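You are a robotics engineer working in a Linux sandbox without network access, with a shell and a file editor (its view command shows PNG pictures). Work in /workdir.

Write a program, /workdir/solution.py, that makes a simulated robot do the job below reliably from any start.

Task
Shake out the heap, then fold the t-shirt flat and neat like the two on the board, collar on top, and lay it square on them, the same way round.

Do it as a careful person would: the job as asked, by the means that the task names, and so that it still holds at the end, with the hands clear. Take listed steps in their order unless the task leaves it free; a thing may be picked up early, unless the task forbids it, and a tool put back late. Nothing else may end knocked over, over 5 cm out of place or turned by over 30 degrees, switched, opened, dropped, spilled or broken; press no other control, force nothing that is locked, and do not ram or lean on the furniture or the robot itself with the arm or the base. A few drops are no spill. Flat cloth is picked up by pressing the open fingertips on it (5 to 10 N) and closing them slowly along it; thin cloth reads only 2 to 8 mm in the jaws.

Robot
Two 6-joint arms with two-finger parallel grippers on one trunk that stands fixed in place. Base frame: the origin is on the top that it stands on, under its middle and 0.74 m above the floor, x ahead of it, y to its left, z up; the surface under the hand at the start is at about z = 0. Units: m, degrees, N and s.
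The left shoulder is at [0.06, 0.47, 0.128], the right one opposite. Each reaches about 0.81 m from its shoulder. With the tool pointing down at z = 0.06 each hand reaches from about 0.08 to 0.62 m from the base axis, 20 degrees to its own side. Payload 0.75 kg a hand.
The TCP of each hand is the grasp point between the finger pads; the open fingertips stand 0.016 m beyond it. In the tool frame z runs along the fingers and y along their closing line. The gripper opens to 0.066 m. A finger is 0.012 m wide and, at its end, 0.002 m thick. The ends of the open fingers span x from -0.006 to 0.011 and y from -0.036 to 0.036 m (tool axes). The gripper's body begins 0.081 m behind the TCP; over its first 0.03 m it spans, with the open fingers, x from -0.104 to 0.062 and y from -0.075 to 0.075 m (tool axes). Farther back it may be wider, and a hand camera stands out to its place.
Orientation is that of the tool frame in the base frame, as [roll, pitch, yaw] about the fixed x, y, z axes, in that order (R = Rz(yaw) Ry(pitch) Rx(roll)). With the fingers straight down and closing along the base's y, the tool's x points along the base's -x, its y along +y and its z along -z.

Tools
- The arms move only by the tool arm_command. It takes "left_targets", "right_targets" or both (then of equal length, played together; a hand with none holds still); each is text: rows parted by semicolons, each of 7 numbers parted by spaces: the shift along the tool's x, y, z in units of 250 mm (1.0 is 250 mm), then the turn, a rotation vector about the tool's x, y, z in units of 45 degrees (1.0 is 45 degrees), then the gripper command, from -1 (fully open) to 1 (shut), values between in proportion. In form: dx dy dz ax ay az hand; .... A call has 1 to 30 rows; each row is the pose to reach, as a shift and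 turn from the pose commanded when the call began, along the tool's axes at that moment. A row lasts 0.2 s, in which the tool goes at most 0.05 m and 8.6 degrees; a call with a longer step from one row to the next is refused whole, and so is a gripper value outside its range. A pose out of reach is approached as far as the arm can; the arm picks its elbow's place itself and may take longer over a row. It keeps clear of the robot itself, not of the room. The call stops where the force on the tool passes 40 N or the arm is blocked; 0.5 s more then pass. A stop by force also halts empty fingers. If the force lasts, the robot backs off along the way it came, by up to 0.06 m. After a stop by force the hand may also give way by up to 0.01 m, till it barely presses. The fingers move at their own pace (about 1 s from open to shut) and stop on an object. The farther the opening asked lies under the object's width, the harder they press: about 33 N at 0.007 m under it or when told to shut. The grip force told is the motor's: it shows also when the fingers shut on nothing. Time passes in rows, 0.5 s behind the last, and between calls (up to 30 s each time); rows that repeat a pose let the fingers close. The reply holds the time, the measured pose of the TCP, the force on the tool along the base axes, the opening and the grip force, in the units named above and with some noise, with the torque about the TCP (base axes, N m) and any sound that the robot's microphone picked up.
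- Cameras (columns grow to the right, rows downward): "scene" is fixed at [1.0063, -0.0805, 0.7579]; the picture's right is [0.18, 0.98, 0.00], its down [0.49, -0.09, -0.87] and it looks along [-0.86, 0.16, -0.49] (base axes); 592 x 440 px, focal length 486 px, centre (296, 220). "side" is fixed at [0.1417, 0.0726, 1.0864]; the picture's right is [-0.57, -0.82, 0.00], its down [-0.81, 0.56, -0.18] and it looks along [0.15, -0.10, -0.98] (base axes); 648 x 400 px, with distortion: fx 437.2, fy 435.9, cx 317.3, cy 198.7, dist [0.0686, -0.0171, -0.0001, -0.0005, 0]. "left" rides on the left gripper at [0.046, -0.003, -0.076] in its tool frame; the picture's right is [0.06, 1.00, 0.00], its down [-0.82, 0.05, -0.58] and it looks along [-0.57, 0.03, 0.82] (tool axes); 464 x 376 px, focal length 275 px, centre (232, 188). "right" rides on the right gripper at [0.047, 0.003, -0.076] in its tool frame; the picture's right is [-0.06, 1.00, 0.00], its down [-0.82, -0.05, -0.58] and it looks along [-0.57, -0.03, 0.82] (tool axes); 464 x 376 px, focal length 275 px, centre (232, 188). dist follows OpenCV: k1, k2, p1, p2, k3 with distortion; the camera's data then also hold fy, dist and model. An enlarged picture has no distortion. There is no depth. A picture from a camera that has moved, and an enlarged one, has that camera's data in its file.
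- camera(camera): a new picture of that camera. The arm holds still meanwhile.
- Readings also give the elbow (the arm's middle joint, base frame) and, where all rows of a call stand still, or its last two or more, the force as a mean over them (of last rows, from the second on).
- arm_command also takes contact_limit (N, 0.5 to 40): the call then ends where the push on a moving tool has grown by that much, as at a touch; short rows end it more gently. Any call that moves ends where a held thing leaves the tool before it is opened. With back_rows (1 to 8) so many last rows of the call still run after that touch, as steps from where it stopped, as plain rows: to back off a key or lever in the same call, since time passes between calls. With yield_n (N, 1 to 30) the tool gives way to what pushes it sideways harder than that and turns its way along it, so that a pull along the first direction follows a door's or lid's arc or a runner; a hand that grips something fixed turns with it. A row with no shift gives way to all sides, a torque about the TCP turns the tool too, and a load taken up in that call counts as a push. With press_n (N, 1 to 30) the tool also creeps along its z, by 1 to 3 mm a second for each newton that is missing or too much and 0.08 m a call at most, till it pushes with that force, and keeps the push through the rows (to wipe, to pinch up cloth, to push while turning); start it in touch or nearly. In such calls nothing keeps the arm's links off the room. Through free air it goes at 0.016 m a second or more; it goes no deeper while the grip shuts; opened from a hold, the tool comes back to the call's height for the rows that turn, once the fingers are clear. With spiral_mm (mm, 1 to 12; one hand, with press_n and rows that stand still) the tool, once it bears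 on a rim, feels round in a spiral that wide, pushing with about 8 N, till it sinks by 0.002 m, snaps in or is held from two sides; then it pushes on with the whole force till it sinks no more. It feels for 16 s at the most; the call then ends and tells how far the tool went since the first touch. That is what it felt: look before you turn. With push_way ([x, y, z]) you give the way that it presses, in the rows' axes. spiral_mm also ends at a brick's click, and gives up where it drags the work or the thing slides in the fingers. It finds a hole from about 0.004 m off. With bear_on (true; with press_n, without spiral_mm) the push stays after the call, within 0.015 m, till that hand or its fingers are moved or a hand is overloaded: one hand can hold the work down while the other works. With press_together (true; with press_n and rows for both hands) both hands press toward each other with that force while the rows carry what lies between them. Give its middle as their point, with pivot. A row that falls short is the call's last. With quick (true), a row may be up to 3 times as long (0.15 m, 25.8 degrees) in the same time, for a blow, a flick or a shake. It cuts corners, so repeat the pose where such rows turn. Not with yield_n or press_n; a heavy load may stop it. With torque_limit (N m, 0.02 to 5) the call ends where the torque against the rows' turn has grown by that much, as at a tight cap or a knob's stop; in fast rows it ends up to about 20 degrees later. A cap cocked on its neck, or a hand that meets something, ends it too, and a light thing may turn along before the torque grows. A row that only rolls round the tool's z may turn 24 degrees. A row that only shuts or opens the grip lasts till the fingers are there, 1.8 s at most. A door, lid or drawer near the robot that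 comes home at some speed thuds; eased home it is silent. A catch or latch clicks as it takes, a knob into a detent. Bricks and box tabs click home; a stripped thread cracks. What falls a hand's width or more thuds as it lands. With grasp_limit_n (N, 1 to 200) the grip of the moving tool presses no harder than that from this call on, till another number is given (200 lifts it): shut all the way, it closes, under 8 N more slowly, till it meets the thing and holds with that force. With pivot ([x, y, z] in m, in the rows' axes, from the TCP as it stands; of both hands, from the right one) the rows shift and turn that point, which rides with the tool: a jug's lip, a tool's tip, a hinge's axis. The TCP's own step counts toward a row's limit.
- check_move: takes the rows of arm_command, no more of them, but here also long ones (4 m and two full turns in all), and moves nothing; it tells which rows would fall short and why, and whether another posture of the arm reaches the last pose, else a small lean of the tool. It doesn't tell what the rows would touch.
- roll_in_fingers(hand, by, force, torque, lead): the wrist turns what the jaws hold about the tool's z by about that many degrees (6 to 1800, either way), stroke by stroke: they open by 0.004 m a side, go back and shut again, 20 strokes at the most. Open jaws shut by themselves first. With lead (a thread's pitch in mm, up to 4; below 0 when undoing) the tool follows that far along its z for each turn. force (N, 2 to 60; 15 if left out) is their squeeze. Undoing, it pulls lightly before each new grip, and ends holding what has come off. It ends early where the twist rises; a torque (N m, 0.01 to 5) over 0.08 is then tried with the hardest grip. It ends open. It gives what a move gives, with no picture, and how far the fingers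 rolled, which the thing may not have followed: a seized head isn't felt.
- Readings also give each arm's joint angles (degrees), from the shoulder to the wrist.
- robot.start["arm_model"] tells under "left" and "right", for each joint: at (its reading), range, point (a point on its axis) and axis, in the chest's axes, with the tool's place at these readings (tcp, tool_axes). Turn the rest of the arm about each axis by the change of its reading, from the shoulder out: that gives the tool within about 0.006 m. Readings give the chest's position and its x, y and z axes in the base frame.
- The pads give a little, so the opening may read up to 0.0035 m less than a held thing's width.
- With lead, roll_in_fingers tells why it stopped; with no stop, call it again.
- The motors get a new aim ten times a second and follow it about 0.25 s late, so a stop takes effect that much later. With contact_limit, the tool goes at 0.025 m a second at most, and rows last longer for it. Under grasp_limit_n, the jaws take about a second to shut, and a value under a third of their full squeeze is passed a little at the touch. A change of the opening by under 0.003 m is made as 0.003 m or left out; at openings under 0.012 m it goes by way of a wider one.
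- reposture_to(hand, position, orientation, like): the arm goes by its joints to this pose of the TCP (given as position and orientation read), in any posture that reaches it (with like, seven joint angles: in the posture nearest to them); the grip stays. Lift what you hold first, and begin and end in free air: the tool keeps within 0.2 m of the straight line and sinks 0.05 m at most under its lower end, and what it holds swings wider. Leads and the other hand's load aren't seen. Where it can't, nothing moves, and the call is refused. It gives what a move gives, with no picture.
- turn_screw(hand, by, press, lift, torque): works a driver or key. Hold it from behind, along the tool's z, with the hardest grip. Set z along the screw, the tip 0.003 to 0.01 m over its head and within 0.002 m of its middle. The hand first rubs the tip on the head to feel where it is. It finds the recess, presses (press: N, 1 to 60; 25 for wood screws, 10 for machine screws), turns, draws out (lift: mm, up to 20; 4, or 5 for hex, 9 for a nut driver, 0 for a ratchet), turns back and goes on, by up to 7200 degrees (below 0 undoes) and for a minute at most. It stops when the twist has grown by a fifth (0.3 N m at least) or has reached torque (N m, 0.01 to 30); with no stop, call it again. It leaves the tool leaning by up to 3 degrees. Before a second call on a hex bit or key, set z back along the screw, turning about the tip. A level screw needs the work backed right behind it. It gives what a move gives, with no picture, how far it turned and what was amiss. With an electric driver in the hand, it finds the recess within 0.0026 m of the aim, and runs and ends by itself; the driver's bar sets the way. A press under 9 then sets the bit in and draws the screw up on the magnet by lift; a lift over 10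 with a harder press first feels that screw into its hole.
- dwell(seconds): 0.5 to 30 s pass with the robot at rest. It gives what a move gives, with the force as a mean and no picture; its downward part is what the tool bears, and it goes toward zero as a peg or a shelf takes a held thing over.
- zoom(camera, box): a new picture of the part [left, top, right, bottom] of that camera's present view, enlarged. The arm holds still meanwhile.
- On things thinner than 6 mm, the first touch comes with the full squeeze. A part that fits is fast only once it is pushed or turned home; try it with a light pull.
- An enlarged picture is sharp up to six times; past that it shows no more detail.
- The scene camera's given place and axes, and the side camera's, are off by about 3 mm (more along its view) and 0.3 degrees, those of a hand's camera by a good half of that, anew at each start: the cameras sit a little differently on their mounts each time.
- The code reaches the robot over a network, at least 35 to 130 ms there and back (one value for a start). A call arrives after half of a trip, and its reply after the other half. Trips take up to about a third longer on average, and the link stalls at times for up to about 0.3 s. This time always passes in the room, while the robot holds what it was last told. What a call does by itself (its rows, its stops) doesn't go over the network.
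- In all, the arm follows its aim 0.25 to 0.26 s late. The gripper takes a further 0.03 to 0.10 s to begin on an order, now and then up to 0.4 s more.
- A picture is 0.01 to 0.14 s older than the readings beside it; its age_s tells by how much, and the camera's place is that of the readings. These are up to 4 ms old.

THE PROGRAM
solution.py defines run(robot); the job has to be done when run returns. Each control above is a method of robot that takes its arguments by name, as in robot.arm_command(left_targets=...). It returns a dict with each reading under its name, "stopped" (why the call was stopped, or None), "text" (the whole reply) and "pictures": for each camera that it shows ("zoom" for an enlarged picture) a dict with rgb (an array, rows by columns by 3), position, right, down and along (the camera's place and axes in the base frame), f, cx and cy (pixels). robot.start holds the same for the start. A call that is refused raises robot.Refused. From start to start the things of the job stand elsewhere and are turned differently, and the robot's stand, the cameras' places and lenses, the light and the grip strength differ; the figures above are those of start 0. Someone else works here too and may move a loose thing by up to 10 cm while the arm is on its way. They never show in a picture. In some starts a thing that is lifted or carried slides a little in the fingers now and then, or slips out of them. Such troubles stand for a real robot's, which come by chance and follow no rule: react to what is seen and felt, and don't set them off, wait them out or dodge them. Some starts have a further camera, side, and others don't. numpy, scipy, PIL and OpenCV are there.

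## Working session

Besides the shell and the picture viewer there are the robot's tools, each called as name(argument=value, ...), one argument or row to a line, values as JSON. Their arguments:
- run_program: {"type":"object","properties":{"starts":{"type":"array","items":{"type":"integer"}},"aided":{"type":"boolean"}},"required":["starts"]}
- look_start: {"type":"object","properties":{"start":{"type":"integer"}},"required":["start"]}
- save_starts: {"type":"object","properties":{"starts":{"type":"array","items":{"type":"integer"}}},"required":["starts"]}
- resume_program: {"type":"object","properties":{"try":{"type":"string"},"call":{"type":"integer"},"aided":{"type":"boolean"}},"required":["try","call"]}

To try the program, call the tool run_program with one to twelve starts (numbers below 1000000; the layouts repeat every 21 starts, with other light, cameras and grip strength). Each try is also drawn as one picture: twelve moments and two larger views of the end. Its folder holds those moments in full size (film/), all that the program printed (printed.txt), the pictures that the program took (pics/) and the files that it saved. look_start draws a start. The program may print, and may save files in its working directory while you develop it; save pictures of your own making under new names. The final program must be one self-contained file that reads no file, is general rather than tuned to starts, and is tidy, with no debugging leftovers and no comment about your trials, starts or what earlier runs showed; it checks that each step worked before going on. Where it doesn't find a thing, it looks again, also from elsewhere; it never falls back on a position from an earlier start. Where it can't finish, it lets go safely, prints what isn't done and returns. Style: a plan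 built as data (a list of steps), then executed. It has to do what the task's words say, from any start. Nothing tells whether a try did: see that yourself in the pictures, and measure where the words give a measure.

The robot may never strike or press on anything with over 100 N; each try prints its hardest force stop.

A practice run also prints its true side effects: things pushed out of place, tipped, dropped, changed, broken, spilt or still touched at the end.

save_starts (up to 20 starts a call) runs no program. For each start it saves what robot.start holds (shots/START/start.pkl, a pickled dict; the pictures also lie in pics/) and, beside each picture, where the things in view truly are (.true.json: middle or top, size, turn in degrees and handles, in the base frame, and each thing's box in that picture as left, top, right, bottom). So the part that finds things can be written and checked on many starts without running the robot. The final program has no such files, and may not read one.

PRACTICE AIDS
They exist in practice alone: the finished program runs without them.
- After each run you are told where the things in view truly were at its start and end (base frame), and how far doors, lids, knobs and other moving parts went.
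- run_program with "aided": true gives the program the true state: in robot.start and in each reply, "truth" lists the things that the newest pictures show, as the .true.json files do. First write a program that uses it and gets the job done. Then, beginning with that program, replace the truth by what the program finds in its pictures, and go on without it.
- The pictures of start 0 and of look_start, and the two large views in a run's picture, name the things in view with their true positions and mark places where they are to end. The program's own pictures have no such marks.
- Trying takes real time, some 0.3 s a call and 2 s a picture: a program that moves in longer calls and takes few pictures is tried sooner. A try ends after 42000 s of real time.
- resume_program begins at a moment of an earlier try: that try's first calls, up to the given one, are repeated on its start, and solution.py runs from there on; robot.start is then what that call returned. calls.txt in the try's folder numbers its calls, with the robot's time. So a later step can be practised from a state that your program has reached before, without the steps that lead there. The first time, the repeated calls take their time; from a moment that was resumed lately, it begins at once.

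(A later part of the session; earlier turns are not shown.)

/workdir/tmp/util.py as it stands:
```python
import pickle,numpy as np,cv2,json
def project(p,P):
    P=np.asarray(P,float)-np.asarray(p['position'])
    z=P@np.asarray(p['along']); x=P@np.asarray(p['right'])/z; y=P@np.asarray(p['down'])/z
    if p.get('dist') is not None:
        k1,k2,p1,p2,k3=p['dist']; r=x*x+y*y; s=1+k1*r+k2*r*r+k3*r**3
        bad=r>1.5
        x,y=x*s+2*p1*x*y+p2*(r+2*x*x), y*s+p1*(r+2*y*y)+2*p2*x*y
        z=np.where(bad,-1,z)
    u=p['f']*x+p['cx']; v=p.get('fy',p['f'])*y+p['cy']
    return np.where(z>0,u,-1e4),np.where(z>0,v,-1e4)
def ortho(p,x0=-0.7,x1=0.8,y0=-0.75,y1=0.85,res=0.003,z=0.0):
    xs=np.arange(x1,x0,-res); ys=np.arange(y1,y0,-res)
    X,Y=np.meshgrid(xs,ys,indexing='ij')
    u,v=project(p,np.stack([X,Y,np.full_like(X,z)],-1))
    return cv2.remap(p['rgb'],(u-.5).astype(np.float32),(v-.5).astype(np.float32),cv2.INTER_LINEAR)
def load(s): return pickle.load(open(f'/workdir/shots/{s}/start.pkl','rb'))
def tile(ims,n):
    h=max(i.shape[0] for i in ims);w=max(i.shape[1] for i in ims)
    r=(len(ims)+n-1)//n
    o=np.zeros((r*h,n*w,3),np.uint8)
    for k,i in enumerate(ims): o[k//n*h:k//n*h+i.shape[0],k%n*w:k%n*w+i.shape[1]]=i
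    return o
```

```bash
cd /workdir; cat sim/lab.py sim/l2.py sim/l3.py; cat tmp/rv.py tmp/z.py
```

```text
import os,sys,time
os.environ['OPENBLAS_NUM_THREADS']='1'
sys.path[:0]=['/workdir/sim','/workdir/tmp']
import numpy as np,cv2
cv2.setNumThreads(1)
from cloth import Cloth,raster,v4
from fake import rz,CUBE,CT,PRINT,I3
from util import tile
from scipy.spatial.transform import Rotation as Rot
def hd(a): return np.array([np.cos(np.radians(a)),np.sin(np.radians(a)),0])
Zv=np.array([0,0,1.])
class Lab:
    def __init__(s,Lg=.02,h=.015,mu=.5,mug=.5,th=.002,shear=.25,comp=.05,pile=None,furn=False,dt=.001):
        s.dt=dt
        s.c=Cloth(h,True,bend=Lg**3*9.81/(.3*h**4)*dt*dt,mu=mu,mug=mug,th=th,shear=shear,comp=comp); s.g={}; s.t=0; s.ims=[]; s.pile=None
        s.B=[(np.array([0,0,-.05]),I3,(2,2,.05),0)]
        if furn: s.B+=[(np.array([0,0,.04]),I3,(0,0,.04),.042),(np.array([.06,.47,0]),I3,(.075,.075,.0),.022)]
        if pile is not None: s.set_pile(*pile)
        s.c.boxes(s.B)
    def set_pile(s,x,y,a):
        s.pile=np.array([x,y,0]); s.pa=a; s.Rp=rz(a-90); s.B+=[(s.pile,s.Rp,(.12,.145,.01),0),(s.pile+[0,0,.01],s.Rp,(.0995,.114,.032),.008)]; s.c.boxes(s.B)
    def settle(s,T=.5):
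        s.c.still=0
        for i in range(int(T/.02)): s.step()
    def step(s):
        if s.g: s.c.step(np.concatenate([g['i'] for g in s.g.values()]),np.vstack([g['p']+g['L']@g['R'].T for g in s.g.values()]),dt=s.dt,inner=round(.004/s.dt))
        else: s.c.step(dt=s.dt,inner=round(.004/s.dt))
        s.t+=.02
    def grip(s,k,p,line=None,r=.011):
        X=s.c.X[:,:3]; d=X[:,:2]-np.array(p)[:2]; q=np.hypot(*d.T); i=np.where(q<max(r,q.min()+.002))[0]
        p=np.array([p[0],p[1],X[i,2].mean()]); s.g[k]=dict(i=i,p=p,L=X[i]-p,R=I3); return p
    def free(s,*ks):
        for k in ks or list(s.g): del s.g[k]
        s.c.still=0
    def go(s,P,v=.2,R={},T=None,snap=0):
        p0={k:s.g[k]['p'].copy() for k in P}; R0={k:s.g[k]['R'] for k in R}; T=T or max(np.linalg.norm(np.array(P[k])-p0[k]) for k in P)/v; n=max(1,int(round(T/.02)))
        for j in range(1,n+1):
            for k in P: s.g[k]['p']=p0[k]+(np.array(P[k])-p0[k])*j/n
            for k in R: s.g[k]['R']=Rot.from_rotvec(Rot.from_matrix(R[k]@R0[k].T).as_rotvec()*j/n).as_matrix()@R0[k]
            s.step()
    def render(s,p,at,w,n,up=(0,0,1)):
        c=s.c; p=np.array(p,float); al=np.array(at)-p; D0=np.linalg.norm(al); al/=D0; ri=np.cross(al,up); ri/=np.linalg.norm(ri); M=np.stack([ri,np.cross(al,ri),al],1); f=n*D0/w
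        V=[c.X[:,:3]]; T=[c.T]; C=[np.tile([165.,62,78],(len(c.T),1))]; m=c.n
        for k,b in enumerate(s.B):
            hh=np.array(b[2])+b[3]; hh[:2]=np.minimum(hh[:2],.7); V.append(b[0]+(CUBE*hh)@b[1].T); T.append(CT+m); m+=8; C.append(np.tile((170,170,170) if k==0 else (90,110,150) if k==len(s.B)-1 and s.pile is not None else (80,80,80),(12,1)))
        V=np.vstack(V); T=np.ascontiguousarray(np.vstack(T),'i4'); C=np.vstack(C); Q=(V-p)@M; z=np.where(Q[:,2]>.01,1/np.maximum(Q[:,2],.01),-1)
        Z=np.zeros(n*n,'f4'); ID=-np.ones(n*n,'i4'); BA=np.zeros((n*n,4),'f4'); raster(v4(np.stack([Q[:,0]*z*f+n/2,Q[:,1]*z*f+n/2,z],1)),T,len(T),Z,ID,BA,n,n)
        N=np.cross(V[T[:,1]]-V[T[:,0]],V[T[:,2]]-V[T[:,0]]); N/=np.linalg.norm(N,axis=1)[:,None]+1e-12; face=((p-V[T[:,0]])*N).sum(1)>0
        sh=.45+.55*abs(N@[.45,.3,.84]); im=np.vstack([C*sh[:,None],[38,38,40]]).astype('f4')[ID]
        i=np.where((ID>=0)&(ID<len(c.T)))[0]; t=ID[i]; uv=(c.uv[c.T[t]]*BA[i,:3,None]).sum(1); ok=(c.tside[t]==0)&face[t]
        v=PRINT[np.clip((.44-uv[:,1])*1000,0,439).astype(int),np.clip(uv[:,0]*1000+270,0,539).astype(int)]*ok
        im[i]=np.where(v[:,None]>128,225*sh[t][:,None],im[i]*np.where(v>30,.8,1)[:,None]); im[i[~face[t]],2]+=50
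        D=np.where(Z>0,1/np.maximum(Z,1e-3),9).reshape(n,n).astype('f4'); ao=np.clip((D-cv2.GaussianBlur(D,(0,0),max(1,.006*n/w)))*60,0,.35)
        return (im.reshape(n,n,3)*(1-ao[...,None])).clip(0,255).astype('u1')
    def snap(s,tag='',w=.55,az=None,el=20,n=200,at=None):
        X=s.c.X[:,:3]; at=(X.min(0)+X.max(0))/2 if at is None else at
        a=s.render(at+4*Zv,at,w,n,(1,0,0)) if az is None else s.render(at+3*(hd(az)*np.cos(np.radians(el))+Zv*np.sin(np.radians(el))),at,w,n)
        cv2.putText(a,f'{tag} {s.t:.1f}',(2,11),0,.38,(255,255,0),1); s.ims.append(a)
    def measure(s,o,a):
        c=s.c; q=(c.X[:,:3]-o)@rz(a-90); m=np.zeros((500,500),'u1')
        for t in (q[c.T][...,:2]*1000+250).astype('i4'): cv2.fillConvexPoly(m,t,1)
        P=np.argwhere(m)[:,::-1]/1000-.25; (cx,cy),(w,h),an=cv2.minAreaRect(P.astype('f4')); 
        if abs((an+90)%180-90)>45: w,h=h,w
        lo,hi=q.min(0),q.max(0)
        return f'rect {w:.3f}x{h:.3f} turn {(an+45)%90-45:.0f} fill {m.sum()/1e6/w/h:.2f} edges {np.round(np.array([-lo[0]-.1075,hi[0]-.1075,-lo[1]-.122,hi[1]-.122])*1000).astype(int)} neck {q[c.key[4],:2].round(3)} top {hi[2]:.3f}'
def pool(fn,jobs,out='o'):
    from multiprocessing import Pool
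    with Pool(2) as p: res=p.map(fn,jobs,1)
    n=max(len(x[1]) for x in res); ims=[]
    for t,a in res: print(t); ims+=a+[np.zeros((1,1,3),'u1')]*(n-len(a))
    cv2.imwrite(f'/workdir/tmp/{out}.png',tile(ims,n)[...,::-1])
from lab import *
def rx(d,ks='ab'): return {k:Rot.from_euler('x',d,degrees=True).as_matrix() for k in ks}
def ry(d,ks='ab'): return {k:Rot.from_euler('y',d,degrees=True).as_matrix() for k in ks}
def zlay(L,t0=.195,t1=-.212,W=.105,run=.04,snap=True):
    a=L.grip('a',[W,t0]); b=L.grip('b',[W,t1])
    P=lambda x,z:{'a':[x,a[1]+.002,z],'b':[x,b[1]-.002,z]}
    L.go(P(0,.25),.3); L.go(P(0,.42),.3); L.settle(.4)
    if snap: L.snap('hang',az=200)
    L.go(P(.065+run,.40),.15); L.go(P(.065+run,.365),.1); L.settle(.2)
    L.go(P(-W,2*W+.005),.15)
    L.go(P(0,W*1.3),.15,ry(30)); L.go(P(W,.02),.15,ry(70)); L.free(); L.settle(.5); L.snap('zlaid',w=.5)
def clay(L,s=.093,t=.19,n=.42,F=.225):
    """hold at collar corners; final: held line at y=+t, fold at y=t-F"""
    a=L.grip('a',[-s,t]); b=L.grip('b',[s,t])
    P=lambda y,z:{'a':[-s-.002,y,z],'b':[s+.002,y,z]}
    L.go(P(t-.1,.25),.25); L.go(P(t-.1,n+.02),.25); L.settle(.4); L.snap('hang2',az=250)
    L.go(P(t+.01,n+.01),.12); L.settle(.2); L.go(P(t-.02,n-.02),.1); L.go(P(t-F,F+.005),.15)
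    L.go(P(t-F/2,F*.65),.15,rx(-30)); L.snap('mid2',az=10); L.go(P(t,.025),.15,rx(-70)); L.free(); L.settle(.5); L.snap('claid',w=.4)
def flip(L,h,t=-.012,s=.093):
    a=L.grip('a',[-s,t]); b=L.grip('b',[s,t])
    P=lambda y,z:{'a':[-s-.002,y,z],'b':[s+.002,y,z]}
    L.go(P(t-h*.5,h),.15); L.go(P(t-.22,h),.15); L.snap('mid2',az=10); L.go(P(t-.33,h),.15,rx(30)); L.snap('mid2',az=10); L.go(P(t-.46,.02),.15,rx(70)); L.free(); L.settle(.5); L.snap('flipped',w=.4)
def centre(L):
    X=L.c.X; c=(np.percentile(X[:,:2],1,0)+np.percentile(X[:,:2],99,0))/2; X[:,:2]-=c
def one(j):
    m,k=j; t0=time.time(); L=Lab(**k); L.c.flat((0,0),90,True); L.settle(.3)
    if m=='M1': zlay(L); clay(L)
    if m=='M2': zlay(L); flip(L,.1)
    if m=='M3': clay(L,.14,.18); zlay(L,.19,-.03)
    centre(L); np.save(f"/workdir/sim/b_{m}_{k['Lg']}.npy",L.c.X); L.snap('free',w=.4,az=40,el=30); L.snap('free',w=.4,az=220,el=30)
    return f'{j} wall={time.time()-t0:.0f} t={L.t:.0f} {L.measure(np.zeros(3),90)}',L.ims
if __name__=='__main__': pool(one,[(m,dict(Lg=g)) for m in('M1','M2','M3') for g in (.014,.025)])
from lab import *
def one(j):
    m,g,k=j; t0=time.time(); L=Lab(Lg=g,pile=(0,0,90),**k); X=np.load(f'/workdir/sim/b_M2_{g}.npy'); L.c.X[:]=X
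    lo,hi=np.percentile(X[:,:2],1,0),np.percentile(X[:,:2],99,0)
    if m=='corner': q=np.array([lo[0]+.015,lo[1]+.015]); d=np.array([1,1])/2**.5*.40
    if m=='mid': q=np.array([0,lo[1]+.012]); d=np.array([0,.36])
    if m=='cside': q=np.array([lo[0]+.015,lo[1]+.015]); d=np.array([0,.36])
    if m=='third': q=np.array([lo[0]+.06,lo[1]+.012]); d=np.array([.13,.36])
    L.c.X[:,:2]+=d; L.settle(.1); L.grip('a',q+d); z=.075
    P=lambda f,z:{'a':[*(q+d*f),z]}; A=dict(w=.6,at=np.array([*d*.4,0]),n=220)
    L.go(P(.85,z),.12); L.snap(m,**A); L.go(P(.55,z),.12); L.snap(m,**A);  L.snap(m,az=-40,el=25,**A); L.go(P(.25,z),.12); L.snap(m,**A); L.go(P(0,.062),.12); L.free(); L.settle(.5); L.snap('end',w=.4,at=np.zeros(3),n=220); L.snap('end',w=.4,az=-40,el=30,n=220)
    return f'{j} wall={time.time()-t0:.0f} t={L.t:.0f} {L.measure(np.zeros(3),90)}',L.ims
if __name__=='__main__': pool(one,[(m,g,{}) for m in('corner','mid','third') for g in (.014,.025)])
"""rv.py RUN [lo hi] [PX=..] : top views of every side picture and scene snaps, labelled by call number"""
import sys,glob,os,re,json
from util import *
def pic(f):
    d=json.load(open(f[:-4]+'.json')); d['rgb']=cv2.imread(f)[...,::-1].copy(); return d
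def calls(run):
    """[(n, camera, where, t, file)]"""
    out=[]
    for l in open(f'/workdir/runs/{run}/log.txt'):
        m=re.match(r'\[(\d+) t=([\d.]+) .*?\] camera (\S*) camera=(\w+)',l)
        if m: out.append((int(m[1]),m[4],m[3],float(m[2])))
    fs=sorted(f for f in glob.glob(f'/workdir/runs/{run}/pics/*.png') if not os.path.basename(f).startswith('000'))
    fs.sort(key=lambda f:int(os.path.basename(f).split('_')[0]))
    assert len(fs)==len(out),(len(fs),len(out))
    return [(*o,f) for o,f in zip(out,fs)]
def top(f,c=(.15,.08),w=.7,px=220,z=.005):
    return ortho(pic(f),c[0]-w/2,c[0]+w/2,c[1]-w/2,c[1]+w/2,w/px,z)[:px,:px]
def side_view(f,px):
    p=pic(f); u,v=project(p,np.array([[.2,.08,.27]])); d=np.linalg.norm(np.array(p['position'])-[.2,.08,.27]); h=p['f']*.45/d
    M=np.array([[px/2/h,0,px/2-u[0]*px/2/h],[0,px/2/h,px/2-v[0]*px/2/h]]); return cv2.warpAffine(p['rgb'],M,(px,px),flags=cv2.INTER_AREA)
def sheet(run,lo=0,hi=999,px=200,moved=False,snaps=True,c=(.15,.08),w=.7):
    ims=[]; C=calls(run); last=None
    for i,(n,cam,where,t,f) in enumerate(C):
        if not lo<=n<=hi: continue
        if cam=='side' and (moved or 'has_moved' not in where):
            if last and n-last==2: last=n; continue
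            last=n; a=top(f,c,w,px); b=top(C[i+1][4],c,w,px) if i+1<len(C) and C[i+1][1]=='scene' else a
            a=np.where(a.sum(2,keepdims=True)>0,a,b)
        elif cam=='scene' and 'snap' in where and snaps: a=side_view(f,px)
        else: continue
        a=a.copy(); cv2.putText(a,f"{run.split('start')[1]}:{n} {where.split('/')[0][-9:]} {t:.0f}",(2,11),0,.38,(255,255,0),1); ims.append(a)
    return ims
if __name__=='__main__':
    kw={}; runs=[]; ncol=8
    for a in sys.argv[1:]:
        if '=' in a: k,v=a.split('='); kw[k]=eval(v)
        else: runs.append(a)
    ncol=kw.pop('n',8); ims=[]
    for r in runs:
        r,*rg=r.split(':'); r=r.replace('/','_start'); k=dict(kw)
        if rg: k['lo'],k['hi']=map(int,rg)
        ims+=sheet(r,**k)
        while len(ims)%ncol: ims.append(np.zeros((1,1,3),np.uint8))
    cv2.imwrite('/workdir/tmp/o.png',tile(ims,ncol)[...,::-1]); print(len(ims))
"""z.py run:call[,call] ... [w=.. px=.. c=(..) n=..] zoomed top views (side) or raw crops (scene)"""
from rv import *
kw=dict(w=.55,px=380,c=(.17,.06),n=5); ims=[]
items=[a for a in sys.argv[1:] if '=' not in a]
for a in sys.argv[1:]:
    if '=' in a: k,v=a.split('='); kw[k]=eval(v)
for a in items:
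    r,ns=a.split(':'); r=r.replace('/','_start'); C={c[0]:c for c in calls(r)}
    for n in map(int,ns.split(',')):
        _,cam,where,t,f=C[n]
        if cam=='side': im=top(f,kw['c'],kw['w'],kw['px'])
        elif cam=='scene':
            p=pic(f); P=np.array([*kw['c'],kw.get('z',.05)]); u,v=project(p,P[None]); h=p['f']*kw['w']/2/np.linalg.norm(np.array(p['position'])-P); px=kw['px']
            im=cv2.warpAffine(p['rgb'],np.array([[px/2/h,0,px/2-u[0]*px/2/h],[0,px/2/h,px/2-v[0]*px/2/h]]),(px,px),flags=cv2.INTER_CUBIC)
        else: im=cv2.resize(pic(f)['rgb'],(kw['px'],int(kw['px']*.81)))
        im=(255*(im/255.)**kw.get('g',.75)).astype('u1').copy(); cv2.putText(im,f"{r.split('start')[1]}:{n} {t:.0f}",(2,14),0,.5,(255,255,0),1); ims.append(im)
cv2.imwrite('/workdir/tmp/o.png',tile(ims,kw['n'])[...,::-1])
```

View /workdir/start0/pics/000_scene.png

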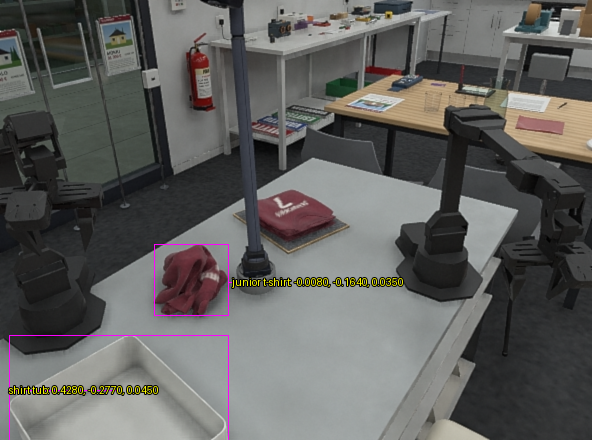

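```bash
cd /workdir/tmp; python rv.py 008/7:0:70 px=240 n=7 && grep -n "^\[3[0-9] \|^\[4[0-9] " ../runs/008_start7/log.txt | cut -c1-140
```

```text
21
109:[30 t=54.9 w=1771 cpu=0.29] arm_command spread/regrip/pinch right_targets=12 quick=True
114:[31 t=61.4 w=1946 cpu=0.00] arm_command spread/regrip/pinch right_targets=6 press_n=7
119:[32 t=65.4 w=2045 cpu=0.10] arm_command draw_out/lay/hoist left_targets=13 right_targets=13 quick=True
126:[33 t=65.4 w=2047 cpu=0.00] camera lay/<lambda>/snap camera=scene
128:[34 t=69.3 w=2136 cpu=0.08] arm_command draw_out/lay/carry left_targets=16 right_targets=16 quick=True
135:[35 t=69.3 w=2139 cpu=0.00] camera lay/look/sight camera=side
136:[36 t=69.3 w=2143 cpu=0.05] camera lay/look/sight camera=scene
140:[37 t=72.7 w=2200 cpu=0.21] arm_command fold_first_side/look/park left_targets=10 right_targets=10 quick=True
147:[38 t=72.7 w=2202 cpu=0.00] camera look/look/sight camera=side
148:[39 t=72.7 w=2203 cpu=0.04] camera look/look/sight camera=scene
151:[40 t=75.2 w=2210 cpu=0.18] arm_command _run_code/fold_first_side/pinch left_targets=8 right_targets=8 quick=True
158:[41 t=75.2 w=2211 cpu=0.00] camera has_moved/look/sight camera=side
159:[42 t=75.2 w=2213 cpu=0.04] camera has_moved/look/sight camera=scene
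161:[43 t=77.9 w=2328 cpu=0.08] arm_command _run_code/fold_first_side/pinch left_targets=6 right_targets=6 press_n=7
168:[44 t=82.6 w=2531 cpu=0.16] arm_command draw_out/lay/hoist left_targets=15 right_targets=15 quick=True
175:[45 t=82.6 w=2534 cpu=0.00] camera lay/<lambda>/snap camera=scene
177:[46 t=86.5 w=2653 cpu=0.08] arm_command draw_out/lay/carry left_targets=16 right_targets=16 quick=True
184:[47 t=86.5 w=2655 cpu=0.00] camera lay/look/sight camera=side
185:[48 t=86.5 w=2660 cpu=0.05] camera lay/look/sight camera=scene
188:[49 t=89.9 w=2738 cpu=0.12] arm_command fold_first_side/look/park left_targets=11 right_targets=11 quick=True
```

View /workdir/tmp/o.png

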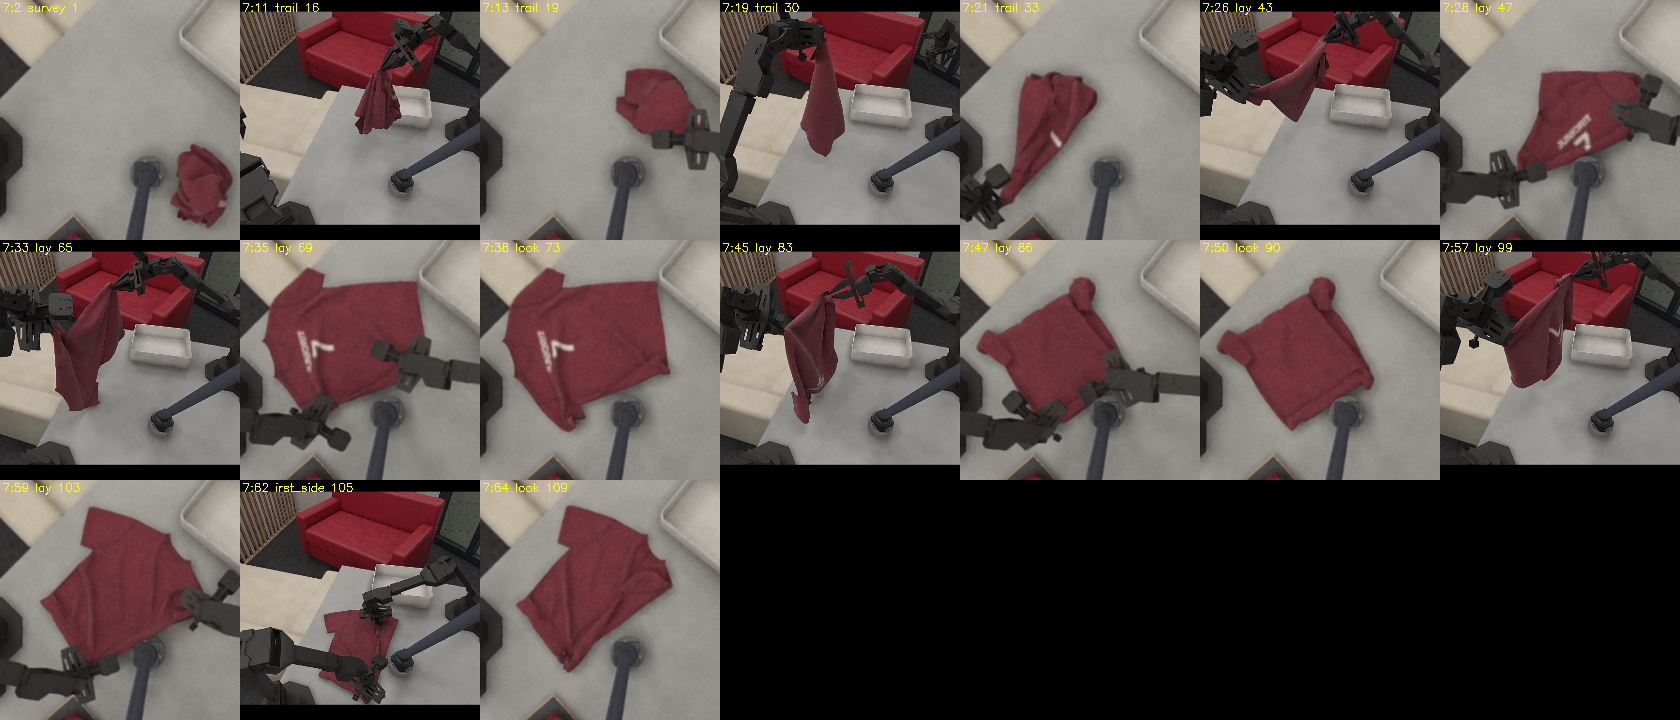

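```bash
cd /workdir; cat sim/fake.py
```

```text
import numpy as np, cv2, pickle, json, glob, os, time
from scipy.spatial.transform import Rotation as Rot
from cloth import Cloth, raster, v4
SH = {'left': np.array([0.06, 0.47, 0.128]), 'right': np.array([0.06, -0.47, 0.128])}
I3 = np.eye(3)
def rz(a): a = np.radians(a); return np.array([[np.cos(a), -np.sin(a), 0], [np.sin(a), np.cos(a), 0], [0, 0, 1]])
def ik(h, p, R):
    w = p - 0.2 * R[:, 2] - SH[h]; r = np.hypot(w[0], w[1]); d = np.hypot(r, w[2]); az = np.degrees(np.arctan2(w[1], w[0]))
    if d > 0.604: return 'the arm is stretched'
    if d < 0.08 or r < 0.03: return "the arm can't take that pose from this posture"
    b = np.arctan2(r, w[2]); a1 = b - np.arccos((0.3058 ** 2 + d * d - 0.09) / (2 * 0.3058 * d)); a2 = b + np.arccos((0.09 + d * d - 0.3058 ** 2) / (0.6 * d))
    q2 = np.degrees(a1) - 11.22; q4 = np.degrees(a2) - q2
    F = rz(az) @ Rot.from_euler('y', a2).as_matrix(); M = F.T @ R
    q5 = np.degrees(np.arctan2(M[1, 2], M[0, 2])); q6 = np.degrees(np.arccos(np.clip(M[2, 2], -1, 1)))
    if abs(q5) > 90 and q6 < 60: q5 = (q5 + 360) % 360 - 180; q6 = -q6
    if abs(q6) < 1: q5 = 0
    N = (rz(q5) @ Rot.from_euler('y', q6, degrees=True).as_matrix()).T @ M; q7 = np.degrees(np.arctan2(N[1, 0], N[0, 0]))
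    q = np.array([az, q2, q4, q5, q6, q7])
    for i, (lo, hi) in enumerate(((-175, 175), (-104, 70), (2, 178), (-175, 175), (-105, 126), (-175, 175))):
        if not lo <= q[i] <= hi: return f'joint {i + 1} at its end'
    return q, SH[h] + rz(az) @ np.array([np.sin(a1), 0, np.cos(a1)]) * 0.3058, w + SH[h]
def segd(P, a, b):
    t = np.clip((P - a) @ (b - a) / ((b - a) @ (b - a)), 0, 1); return np.linalg.norm(P - a - t[:, None] * (b - a), axis=1)
def balls(h, p, R, k, op):
    L = [(0, s * op / 2, .01, .008) for s in (-1, 1)] + [(0, s * (op / 4 + .025), -.04, .02) for s in (-1, 1)] + [(0, s * .048, -.1, .028) for s in (-1, 1)] + [(-.075, 0, -.1, .03), (.04, 0, -.095, .023), (0, 0, -.15, .04), (0, 0, -.2, .035)]
    L = np.array(L); P = p + L[:, :3] @ R.T
    return np.vstack([P, np.linspace(k[2], k[1], 7)[1:], np.linspace(k[1], SH[h], 6)[1:4]]), np.r_[L[:, 3], [.03] * 9]
def selfhit(h, P, r):
    if (segd(P, np.array([0, 0, .08]), np.array([-.16, 0, .58])) - r < .03).any(): return True
    if (segd(P, np.array([0, 0, -.1]), np.array([0, 0, .04])) - r < .055).any(): return True
    if (np.linalg.norm(P - [-.135, -.02, .67], axis=1) - r < .08).any(): return True
    for S in SH.values():
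        Q = P[:10] - S * [1, 1, 0]; d = np.hypot(Q[:, 0], Q[:, 1])
        if ((d - r[:10] < .11) & (Q[:, 2] - r[:10] < .03)).any() or ((d - r[:10] < .06) & (Q[:, 2] - r[:10] < .11)).any(): return True
    return False
CUBE = np.array([[x, y, z] for x in (-1, 1) for y in (-1, 1) for z in (-1, 1)], float)
CT = np.array([[0, 1, 3], [0, 3, 2], [4, 6, 7], [4, 7, 5], [0, 4, 5], [0, 5, 1], [2, 3, 7], [2, 7, 6], [0, 2, 6], [0, 6, 4], [1, 5, 7], [1, 7, 3]])
def rod(a, b, r):
    a = np.array(a, float); b = np.array(b, float); z = b - a; L = np.linalg.norm(z); z = z / L; x = np.cross(z, [.01, 1, .02]); x /= np.linalg.norm(x)
    return (a + b) / 2, np.stack([x, np.cross(z, x), z], 1), (r, r, L / 2)
def grid(c, R, h, n):
    g = np.linspace(-1, 1, n + 1); P = np.array([[x * h[0], y * h[1], 0] for x in g for y in g]) @ R.T + c
    T = [t for i in range(n) for j in range(n) for k in [i * (n + 1) + j] for t in ([k, k + n + 1, k + 1], [k + 1, k + n + 1, k + n + 2])]
    return P, np.array(T)
PRINT = np.zeros((440, 540), np.uint8); cv2.putText(PRINT, 'JUNIOR', (195, 135), 0, 1.4, 255, 6); cv2.putText(PRINT, '7', (238, 215), 0, 3.2, 255, 13)
cv2.ellipse(PRINT, (270, 0), (60, 52), 0, 0, 180, 60, 12)
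class Fake:
    class Refused(Exception): pass
    def __init__(s, start, seed=0, state=None, side=True, slip=0.0, film=False, double=False, ghost=0, **kw):
        s.ghost = ghost
        s.rng = r = np.random.RandomState(seed * 7919 + start); S = pickle.load(open(f'/workdir/shots/{start}/start.pkl', 'rb')); s.S = S
        s.par = dict(bend=r.uniform(.012, .03), mu=r.uniform(.45, .8), mug=r.uniform(.4, .7), th=.003); s.par.update(kw)
        s.c = Cloth(0.018, double, **s.par); th = {}
        for f in glob.glob(f'/workdir/shots/{start}/pics/*.true.json'):
            for t in json.load(open(f))['things']: th[t['name']] = t
        t = th['shirt tub']; s.tub = np.array(t['centre']), rz(t['yaw']); s.pyaw = r.uniform(-72, -32); s.pile = np.array([r.uniform(-.33, -.21), r.uniform(.145, .235), 0]); Rp = s.Rp = rz(s.pyaw)
        s.table = (np.array([.06, .06, 0]) * .7 + np.array([-1, 1, 0]) * .0, rz(45), (.378, .76))
        s.solid = [(s.table[0] - [0, 0, .02], s.table[1], (.378, .76, .02), 0, (150, 152, 152)), (np.array([0, 0, -.84]), I3, (3, 3, .1), 0, None),
                   (rz(45) @ [.75, -.3, -.5], rz(45), (.29, .35, .25), 0, (205, 195, 172)),
                   (s.pile + [0, 0, .005], Rp, (.12, .145, .005), 0, (70, 68, 70)), (s.pile + [0, 0, .03], Rp, (.0975, .112, .01), .01, 'pile'),
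                   (np.array([0, 0, .04]), I3, (0, 0, .04), .04, (110, 110, 112)), (*rod([0, 0, .08], [-.16, 0, .58], .002), .016, (60, 62, 80)), (np.array([-.135, -.02, .67]), I3, (.04, .05, .04), 0, (40, 42, 50))]
        for h in SH: s.solid += [(SH[h] * [1, 1, 0] + [0, 0, .01], I3, (.085, .085, .01), 0, (45, 45, 45)), (SH[h] * [1, 1, 0] + [0, 0, .06], I3, (0, 0, .04), .05, (45, 45, 45)), (SH[h] * [1, 1, 0] + [-.14, 0, .04], I3, (.06, .045, .04), 0, (45, 45, 45))]
        for ax, hh in ((0, (.003, .1175, .045)), (1, (.155, .003, .045))):
            for sg in (-1, 1): s.solid.append((s.tub[0] + s.tub[1][:, ax] * sg * (.155, .1175)[ax], s.tub[1], hh, .004, (195, 195, 188)))
        s.solid.append((s.tub[0] - [0, 0, .043], s.tub[1], (.155, .1175, .002), 0, (178, 178, 172)))
        s.fixed = [b[:4] for b in s.solid[:-5]] + [(s.tub[0] - [0, 0, .05], s.tub[1], (.135, .0975, .075), .02)]
        s.fixed[0] = (s.table[0] - [0, 0, .03], s.table[1], (.36, .74, .001), .029); s.fixed[4] = (s.pile + [0, 0, .01], Rp, (.0875, .102, .02), .02); s.c.boxes(s.fixed)
        s.cast = r.uniform(.85, 1.15, 3) * r.uniform(.85, 1.2); s.cams = {k: v for k, v in S['pictures'].items() if k == 'scene' or (k == 'side' and side)}
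        s.camerr = {k: (r.normal(0, .002, 3), Rot.from_rotvec(r.normal(0, np.radians(.2 if k in s.cams else 1.8), 3)).as_matrix()) for k in ('scene', 'side', 'left', 'right')}
        s.t = 0; s.awake = 0; s.calls = 0; s.notes = []; s.A = {}; s.slip = slip; s.film = [] if film else None; s.delay = r.uniform(.04, .13); s.hand_cam = {}
        for h in SH:
            p = np.array(S[h + '_position']); R = Rot.from_euler('xyz', S[h + '_orientation'], degrees=True).as_matrix(); c = S['pictures'][h]
            s.hand_cam[h] = R.T @ (c['position'] - p), R.T @ np.stack([c['right'], c['down'], c['along']], 1)
            s.A[h] = a = dict(cp=p.copy(), cR=R.copy(), p=p.copy(), R=R.copy(), op=.066, want=.066, q=[], off=r.normal(0, .0025, 3), sag=r.normal(0, .002, 3) - [0, 0, .006], att={}, held=False, F=np.zeros(3), layers=0, k=ik(h, p, R)); a['p'] = p + a['sag']
        if state is None:
            X = np.load(r.choice(sorted(glob.glob('/workdir/sim/heaps%s/*.npy' % ('' if double else '1'))))); c = th['junior t-shirt']['centre']; X = X @ rz(r.uniform(0, 360)).T; X[:, :2] += np.array(c[:2]) - [0, .01] - (X.max(0) + X.min(0))[:2] / 2; s.c.X[:, :3] = X
        elif callable(state): state(s.c)
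        else: s.c.X[:, :3] = state
        for i in range(40): s.c.step()
        s.c.still = 99; s.cpu = time.process_time()
        s.start = s.reply(None, list(s.cams) + list(SH)); s.start['arm_model'] = S['arm_model']; s.cpu = time.process_time()
    def warn(s, m):
        if not s.notes or s.notes[-1][1] != m: s.notes.append((round(s.t, 1), m))
    def floor(s, P):
        q = (P - s.pile) @ s.Rp
        if abs(q[0]) < .105 and abs(q[1]) < .12: return .05
        if abs(q[0]) < .12 and abs(q[1]) < .145: return .01
        q = (P - s.table[0]) @ s.table[1]
        return 0.0 if abs(q[0]) < .378 else -.2
    def tips(s, a, p=None): return [(a['p'] + a['off'] if p is None else p) + a['R'] @ [.002, sg * (a['op'] / 2 + .001), .016] for sg in (-1, 1)]
    def span(s):
        a, b = s.A['left'], s.A['right']
        if not (a['held'] and b['held']): return 0
        i, j = list(a['att']), list(b['att']); c = s.c
        g = np.linalg.norm(c.uv[i][:, None] - c.uv[j][None], axis=2) + (c.lay[i][:, None] * c.lay[j][None] < 0) * .03
        return (np.linalg.norm(c.X[i, :3][:, None] - c.X[j, :3][None], axis=2) - g * 1.02).max()
    def tick(s):
        c = s.c; ai = []; at = []; near = False; over = max(0, s.span()); bx = []
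        for h, a in s.A.items():
            a['q'].append((a['cp'].copy(), a['cR'])); p, R = a['q'][0]; a['q'] = a['q'][-7:]; p = p + a['sag']; a['F'] = np.zeros(3)
            if over > 0:
                o = s.A['left' if h == 'right' else 'right']; d = o['p'] - a['p']; d /= np.linalg.norm(d); a['F'] += d * over * 1500; p = p + d * over * 1.5
                if over * 1500 > 35: s.warn('overstretch')
            old = a['p']; a['p'] = old + (p - old) * .17; a['R'] = a['R'] @ Rot.from_rotvec(Rot.from_matrix(a['R'].T @ R).as_rotvec() * .17).as_matrix() if np.abs(a['R'] - R).max() > 1e-4 else R
            pen = max(s.floor(t) + .003 - t[2] for t in s.tips(a))
            if pen > 0: a['p'][2] += pen; a['F'][2] += pen / .17 * 900
            a['touch'] = pen > -.001; d = np.clip(a['want'] - a['op'], -.0014, .0014); a['op'] += d; P = a['p'] + a['off']; Q = (c.X[:, :3] - P) @ a['R']; att = a['att']; gap = max(a['op'], .006) / 2
            if d > 0 and a['held']: a['held'] = False; att.clear()
            if a['held'] and s.slip and P[2] > .1 and s.rng.rand() < s.slip * .02: a['held'] = False; att.clear(); s.warn('SLIP ' + h)
            if not a['held']:
                if (d >= 0 and a['p'][2] - old[2] > 1e-4 and not a['touch']) or d > 0: att.clear()
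                for sg, t in zip((-1, 1), s.tips(a)):
                    D = c.X[:, :3] - t; m = np.zeros(c.n, bool)
                    if d <= 0 and (a['p'][2] - old[2] < -1e-4 or d < 0): m = (np.hypot(D[:, 0], D[:, 1]) < .0115) & (D[:, 2] > -.006) & (D[:, 2] < .006)
                    if d < 0: m |= (abs(Q[:, 0]) < .012) & (Q[:, 2] > -.025) & (Q[:, 2] < .019) & (abs(Q[:, 1] - sg * gap) < .003)
                    for i in np.where(m)[0]:
                        if i not in att: att[i] = (sg, Q[i] - [0, sg * gap, 0])
                if d < 0 and a['op'] < .001:
                    for i in np.where((abs(Q[:, 0]) < .012) & (Q[:, 2] > -.025) & (Q[:, 2] < .019) & (abs(Q[:, 1]) < .007))[0]: att.setdefault(i, (0, Q[i]))
                    a['held'] = bool(att); a['layers'] = len(att)
            if att:
                ii = list(att); L = np.array([v[1] + [0, v[0] * gap, 0] for v in att.values()]); sg = np.array([v[0] for v in att.values()])
                L[:, 1] = np.where(sg != 0, sg * np.maximum(L[:, 1] * sg, .004 + np.maximum(0, L[:, 1] * sg - gap + .012) * .45), L[:, 1])
                W = P + L @ a['R'].T; f = s.floor(P) + .0015; W[:, 2] = np.where(W[:, 2] < f + .004, f + .004 * np.exp(np.minimum(0, W[:, 2] - f - .004) / .006), W[:, 2]); ai += ii; at.append(W)
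            if (abs(Q - [-.02, 0, -.14]) < [.1, .09, .08]).all(1).any(): near = True
            bx.append((P + a['R'] @ [-.02, 0, -.115], a['R'], (.06, .055, .015), .018))
        c.ghost = s.ghost == 2 or s.ghost and any(a['held'] and (a['p'][2] > .44 or a['cp'][2] - a['p'][2] > .03) for a in s.A.values())
        if near: c.boxes(s.fixed + bx); c.still = 0
        elif len(c.O) > len(s.fixed): c.boxes(s.fixed)
        if ai or c.still <= 12: s.awake += .02
        if ai: ai, u = np.unique(ai, return_index=True); c.step(ai, np.vstack(at)[u])
        else: c.step()
        s.t += .02
    def idle(s, T):
        for i in range(int(round(T / .02))): s.tick()
    def enter(s):
        s.calls += 1; s.idle(min(30, time.process_time() - s.cpu) * 0 + s.delay)
    def clear(s, poses):
        B = {}
        for h, (p, R) in poses.items():
            k = ik(h, p, R)
            if isinstance(k, str): return h, k
            B[h] = balls(h, p, R, k, s.A[h]['op'])
            if selfhit(h, *B[h]): return h, "the arm would meet the robot's body"
        (P, r), (Q, u) = B['left'], B['right']
        if (np.linalg.norm(P[:, None] - Q[None], axis=2) - r[:, None] - u[None] < .005).any(): return 'left', 'the arm would meet the other arm'
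    def room(s):
        for h, a in s.A.items():
            k = ik(h, a['p'], a['R'])
            if isinstance(k, str): continue
            a['k'] = k; P, r = balls(h, a['p'] + a['off'], a['R'], k, a['op']); q = (P - s.tub[0]) @ s.tub[1]
            d = np.abs(np.maximum(abs(q[:, 0]) - .155, abs(q[:, 1]) - .1175))
            if ((d < r) & (P[:, 2] - r < .09)).any(): s.warn('HIT tub ' + h)
            if any(x[2] - y < s.floor(x) - .002 for x, y in zip(P[2:], r[2:])): s.warn('HIT body on surface ' + h)
    def parse(s, kw):
        out = {}
        for h, a in s.A.items():
            if kw.get(h + '_targets'):
                v = np.array([[float(x) for x in r.split()] for r in kw[h + '_targets'].split(';')])
                if len(v) > 30 or abs(v[:, 6]).max() > 1: raise s.Refused('rows')
                out[h] = [(a['cp'] + a['cR'] @ r[:3] * .25, a['cR'] @ Rot.from_rotvec(r[3:6] * np.pi / 4).as_matrix(), r[6]) for r in v]
        if len({len(v) for v in out.values()}) != 1: raise s.Refused('lengths')
        return out
    def check_move(s, **kw):
        s.enter(); rows = s.parse(kw); n = len(next(iter(rows.values())))
        for i in range(n):
            bad = s.clear({h: rows[h][i][:2] if h in rows else (a['cp'], a['cR']) for h, a in s.A.items()})
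            if bad: return {'stopped': None, 'text': f'{bad[0]} hand would fall short: row {i + 1} (row {i + 1}: {bad[1]};)'}
        return {'stopped': None, 'text': 'every row is in reach'}
    def arm_command(s, quick=False, press_n=None, push_way=None, contact_limit=None, grasp_limit_n=None, **kw):
        s.enter(); rows = s.parse(kw); n = len(next(iter(rows.values()))); k = 3 if quick else 1; stop = None
        if quick and press_n: raise s.Refused('quick with press')
        for h, v in rows.items():
            for a, b in zip([(s.A[h]['cp'], s.A[h]['cR'])] + v, v):
                if np.linalg.norm(a[0] - b[0]) > .0501 * k or np.degrees(Rot.from_matrix(a[1].T @ b[1]).magnitude()) > 8.61 * k: raise s.Refused('step too long')
        creep = {h: np.zeros(3) for h in rows}; way = {h: s.A[h]['cR'] @ (push_way if push_way is not None else [0, 0, 1]) for h in rows}; F0 = {h: s.A[h]['F'].copy() for h in rows}; held = {h: s.A[h]['held'] for h in rows}
        for i in range(n):
            bad = s.clear({h: rows[h][i][:2] if h in rows else (a['cp'], a['cR']) for h, a in s.A.items()})
            if bad: s.warn(f'SHORT {bad} row {i}/{n} {rows[bad[0]][i][0].round(2) if bad[0] in rows else 0} {rows[bad[0]][i][1][:,2].round(2) if bad[0] in rows else 0}'); break
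            p0 = {h: (s.A[h]['cp'] - creep[h], s.A[h]['cR']) for h in rows}; L = max(np.linalg.norm(rows[h][i][0] - p0[h][0]) for h in rows); m = 10
            if contact_limit: m = max(10, int(L / .025 / .02))
            for h in rows:
                a = s.A[h]; k1 = ik(h, *rows[h][i][:2]); k0 = ik(h, *p0[h]); a['want'] = .033 * (1 - rows[h][i][2]); held[h] &= a['want'] < .001
                if not isinstance(k0, str):
                    dq = np.abs(k1[0] - k0[0]).max()
                    if dq > 45: s.warn(f'JOINT JUMP {h} {np.round(k0[0])} {np.round(k1[0])}')
                if L < 1e-5 and all(np.abs(rows[g][i][1] - p0[g][1]).max() < 1e-4 for g in rows): m = max(m, int(abs(a['want'] - a['op']) / .0014) + 4 * (abs(a['want'] - a['op']) > .002))
            rv = {h: Rot.from_matrix(p0[h][1].T @ rows[h][i][1]).as_rotvec() for h in rows}
            for j in range(1, m + 1):
                for h in rows:
                    a = s.A[h]
                    if press_n: creep[h] += way[h] * .02 * (np.clip((press_n + a['F'] @ way[h]) * .002, -.02, .02) if a['touch'] else .016) * (np.linalg.norm(creep[h]) < .08)
                    a['cp'] = p0[h][0] + (rows[h][i][0] - p0[h][0]) * j / m + creep[h]; a['cR'] = p0[h][1] @ Rot.from_rotvec(rv[h] * j / m).as_matrix() if rv[h].any() else p0[h][1]
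                s.tick()
                for h in rows:
                    a = s.A[h]
                    if np.linalg.norm(a['F']) > 40: stop = 'force'; s.warn('FORCE STOP ' + h)
                    if contact_limit and np.linalg.norm(a['F'] - F0[h]) > contact_limit: stop = 'contact'
                    if held[h] and not a['held']: stop = 'the held thing left the tool'
                if stop: break
            s.room()
            if s.film is not None and s.c.still < 12 and int(s.t / .8) > int((s.t - m * .02) / .8): s.shot()
            if stop: break
        if stop or press_n:
            for h in rows: s.A[h]['cp'] = s.A[h]['p'] - (s.A[h]['sag'] if not s.A[h]['touch'] else 0)
        s.idle(.5); return s.reply(stop)
    def dwell(s, seconds): s.enter(); s.idle(seconds); return s.reply(None)
    def camera(s, camera):
        if camera not in s.cams and camera not in SH: raise s.Refused('no such camera')
        s.enter(); s.idle(.06); return s.reply(None, [camera])
    def zoom(s, camera, box):
        s.enter(); s.idle(.06); r = s.reply(None); r['pictures'] = {'zoom': s.picture(camera, box)}; s.cpu = time.process_time(); return r
    def reply(s, stop, cams=()):
        r = dict(stopped=stop, text='', time_s=round(s.t, 2), pictures={k: s.picture(k) for k in cams})
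        for h, a in s.A.items():
            r[h + '_position'] = np.round(a['p'], 4).tolist(); r[h + '_orientation'] = np.round(Rot.from_matrix(a['R']).as_euler('xyz', degrees=True), 1).tolist(); r[h + '_contact_force'] = np.round(a['F'] + s.rng.normal(0, 2, 3), 1).tolist()
            r[h + '_opening'] = round(max(a['op'], (.001 + .0004 * a['layers']) * a['held']), 4); r[h + '_grip_force'] = 10. * (a['op'] < .001); r[h + '_elbow'] = a['k'][1].tolist(); r[h + '_joint angles'] = np.round(a['k'][0]).tolist()
        s.cpu = time.process_time(); return r
    def shot(s):
        p = np.array([.95, -.05, .8]); al = np.array([.1, .08, .2]) - p; al /= np.linalg.norm(al); ri = np.cross(al, [0, 0, 1]); ri /= np.linalg.norm(ri)
        a = s.render(p, np.stack([ri, np.cross(al, ri), al], 1), 260, 120, 110, 240, 220); cv2.putText(a, '%.1f' % s.t, (2, 12), 0, .4, (255, 255, 0), 1); s.film.append((s.t, a))
    def picture(s, k, box=None):
        if k in SH:
            a = s.A[k]; p = a['p'] + a['R'] @ s.hand_cam[k][0]; M = a['R'] @ s.hand_cam[k][1]; c = s.S['pictures'][k]; off = a['off']
        else: c = s.cams[k]; p = np.array(c['position']); M = np.stack([c['right'], c['down'], c['along']], 1); off = 0
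        H, W = c['rgb'].shape[:2]; f, cx, cy = c['f'], c['cx'], c['cy']
        if box is not None:
            if box[0] < 0 or box[1] < 0 or box[2] > W or box[3] > H: raise s.Refused('box')
            z = min(W / (box[2] - box[0]), H / (box[3] - box[1])); f *= z; cx = W / 2 + (cx - (box[0] + box[2]) / 2) * z; cy = H / 2 + (cy - (box[1] + box[3]) / 2) * z
        e = s.camerr[k]; im = s.render(p + e[0] + off, e[1] @ M, f, cx, cy, W, H)
        im = np.clip(cv2.GaussianBlur(im, (0, 0), .6) * s.cast + s.rng.normal(0, 2, im.shape), 0, 255).astype('u1')
        return dict(rgb=im, position=p, right=M[:, 0], down=M[:, 1], along=M[:, 2], f=f, cx=cx, cy=cy, age_s=.05)
    def render(s, p, M, f, cx, cy, W, H, arms=True):
        c = s.c; V = [c.X[:, :3]]; T = [c.T]; C = [np.tile([135., 52, 66], (len(c.T), 1))]; n = c.n
        def add(P, t, col):
            nonlocal n
            V.append(P); T.append(t + n); C.append(np.tile(np.array(col, float), (len(t), 1))); n += len(P)
        box = lambda b, col: add(b[0] + (CUBE * b[2]) @ b[1].T, CT, col)
        add(*grid(s.table[0], s.table[1], s.table[2], 14), s.solid[0][4])
        for b in s.solid[2:]:
            if b[4] == 'pile':
                add(*grid(s.pile + [0, 0, .0102], s.Rp, (.114, .139), 1), (70, 68, 70)); box((b[0], b[1], np.array(b[2]) + [.005, .004, .0095]), (135, 52, 66)); k0 = sum(map(len, T)); add(*grid(s.pile + [0, 0, .05], s.Rp, (.1025, .116), 6), (135, 52, 66)); k1 = sum(map(len, T))
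            else: box((b[0], b[1], np.array(b[2]) + b[3] * .9), (165, 140, 95) if b[4] == (70, 68, 70) else b[4])
        for h, a in s.A.items() if arms else ():
            P = a['p'] + a['off']; R = a['R']
            for b in (rod(SH[h], a['k'][1], .022), rod(a['k'][1], a['k'][2], .025), rod(a['k'][2], P - R[:, 2] * .11, .03), (P + R @ [0, 0, -.1], R, (.025, .07, .018)), (P + R @ [-.07, 0, -.1], R, (.03, .022, .018)), (P + R @ [.05, 0, -.1], R, (.012, .02, .018))): box(b, (42, 42, 42))
            for sg in (-1, 1): box(rod(P + R @ [0, sg * (a['op'] / 2 + .004), .014], P + R @ [0, sg * (a['op'] / 2 + .025), -.08], .007), (50, 50, 48))
        V = np.vstack(V); T = np.ascontiguousarray(np.vstack(T), 'i4'); C = np.vstack(C); Q = (V - p) @ M; z = np.where(Q[:, 2] > .01, 1 / np.maximum(Q[:, 2], .01), -1)
        Z = np.zeros(W * H, 'f4'); ID = -np.ones(W * H, 'i4'); BA = np.zeros((W * H, 4), 'f4'); raster(v4(np.stack([Q[:, 0] * z * f + cx, Q[:, 1] * z * f + cy, z], 1)), T, len(T), Z, ID, BA, W, H)
        N = np.cross(V[T[:, 1]] - V[T[:, 0]], V[T[:, 2]] - V[T[:, 0]]); N /= np.linalg.norm(N, axis=1)[:, None] + 1e-12; face = ((p - V[T[:, 0]]) * N).sum(1) > 0
        sh = .62 + .38 * abs(N @ [.3, .2, .93]); im = np.vstack([C * sh[:, None], [38, 38, 40]]).astype('f4')[ID]
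        i = np.where((ID >= 0) & (ID < len(c.T)))[0]; t = ID[i]; uv = (c.uv[c.T[t]] * BA[i, :3, None]).sum(1); i2 = np.where((ID >= k0) & (ID < k1))[0]; t2 = ID[i2]
        uv2 = ((V[T[t2]] * BA[i2, :3, None]).sum(1) - s.pile) @ s.Rp[:, :2] + [0, .324]
        for i, t, uv, ok in ((i, t, uv, (c.tside[t] == 0) & face[t]), (i2, t2, uv2, True)):
            v = PRINT[np.clip((.44 - uv[:, 1]) * 1000, 0, 439).astype(int), np.clip(uv[:, 0] * 1000 + 270, 0, 539).astype(int)] * ok
            im[i] = np.where(v[:, None] > 128, 215 * sh[t][:, None], im[i] * np.where(v > 30, .85, 1)[:, None])
        D = np.where(Z > 0, 1 / np.maximum(Z, 1e-3), 5).reshape(H, W).astype('f4'); ao = np.clip((D - cv2.GaussianBlur(D, (0, 0), max(1, .006 * f))) * 45, 0, .25)
        return (im.reshape(H, W, 3) * (1 - ao[..., None])).astype('u1')
    def top(s, c=(.1, .08), w=.9, n=300, arms=False):
        return s.render(np.array([c[0], c[1], 4.]), np.array([[0, -1, 0], [-1, 0, 0], [0, 0, -1.]]), 4 * n / w, n / 2, n / 2, n, n, arms)
    def score(s):
        c = s.c; q = (c.X[:, :3] - s.pile) @ s.Rp; lo, hi = q.min(0), q.max(0); body = np.percentile(q[:, :2], [4, 96], axis=0); nk = q[c.key[4]]
        col = np.where((c.uv[:, 1] > .36) & (abs(c.uv[:, 0]) < .08))[0]; hem = np.where((c.uv[:, 1] < .08) & (abs(c.uv[:, 0]) < .08))[0]; ch = (abs(c.uv[:, 0]) < .06) & (abs(c.uv[:, 1] - .32) < .05)
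        edges = np.array([lo[0] + .1075, hi[0] - .1075, lo[1] + .122, hi[1] - .122]); up = q[col, 2].mean() > q[hem, 2].mean() and np.cross(q[c.T[:, 1]] - q[c.T[:, 0]], q[c.T[:, 2]] - q[c.T[:, 0]])[ch[c.T[:, 0]] & (c.tside == 0), 2].mean() > 0
        m = np.zeros((300, 300), 'u1')
        for t in (q[c.T][..., :2] * 500 + 150).astype('i4'): cv2.fillConvexPoly(m, t, 1)
        fill = m.sum() / 250000 / np.prod((hi - lo)[:2] + .002); size = (hi - lo)[:2]
        ok = abs(edges).max() < .025 and abs(size - [.215, .244]).max() < .025 and up and abs(nk[0] - (lo[0] + hi[0]) / 2) < .025 and nk[1] > .06 and fill > .84 and hi[2] < .1
        return dict(ok=bool(ok), edges=np.round(edges * 1000).astype(int).tolist(), size=np.round(size, 3).tolist(), neck=np.round(nk[:2], 3).tolist(), up=bool(up), fill=round(fill, 2), top=round(float(hi[2]), 3))
```

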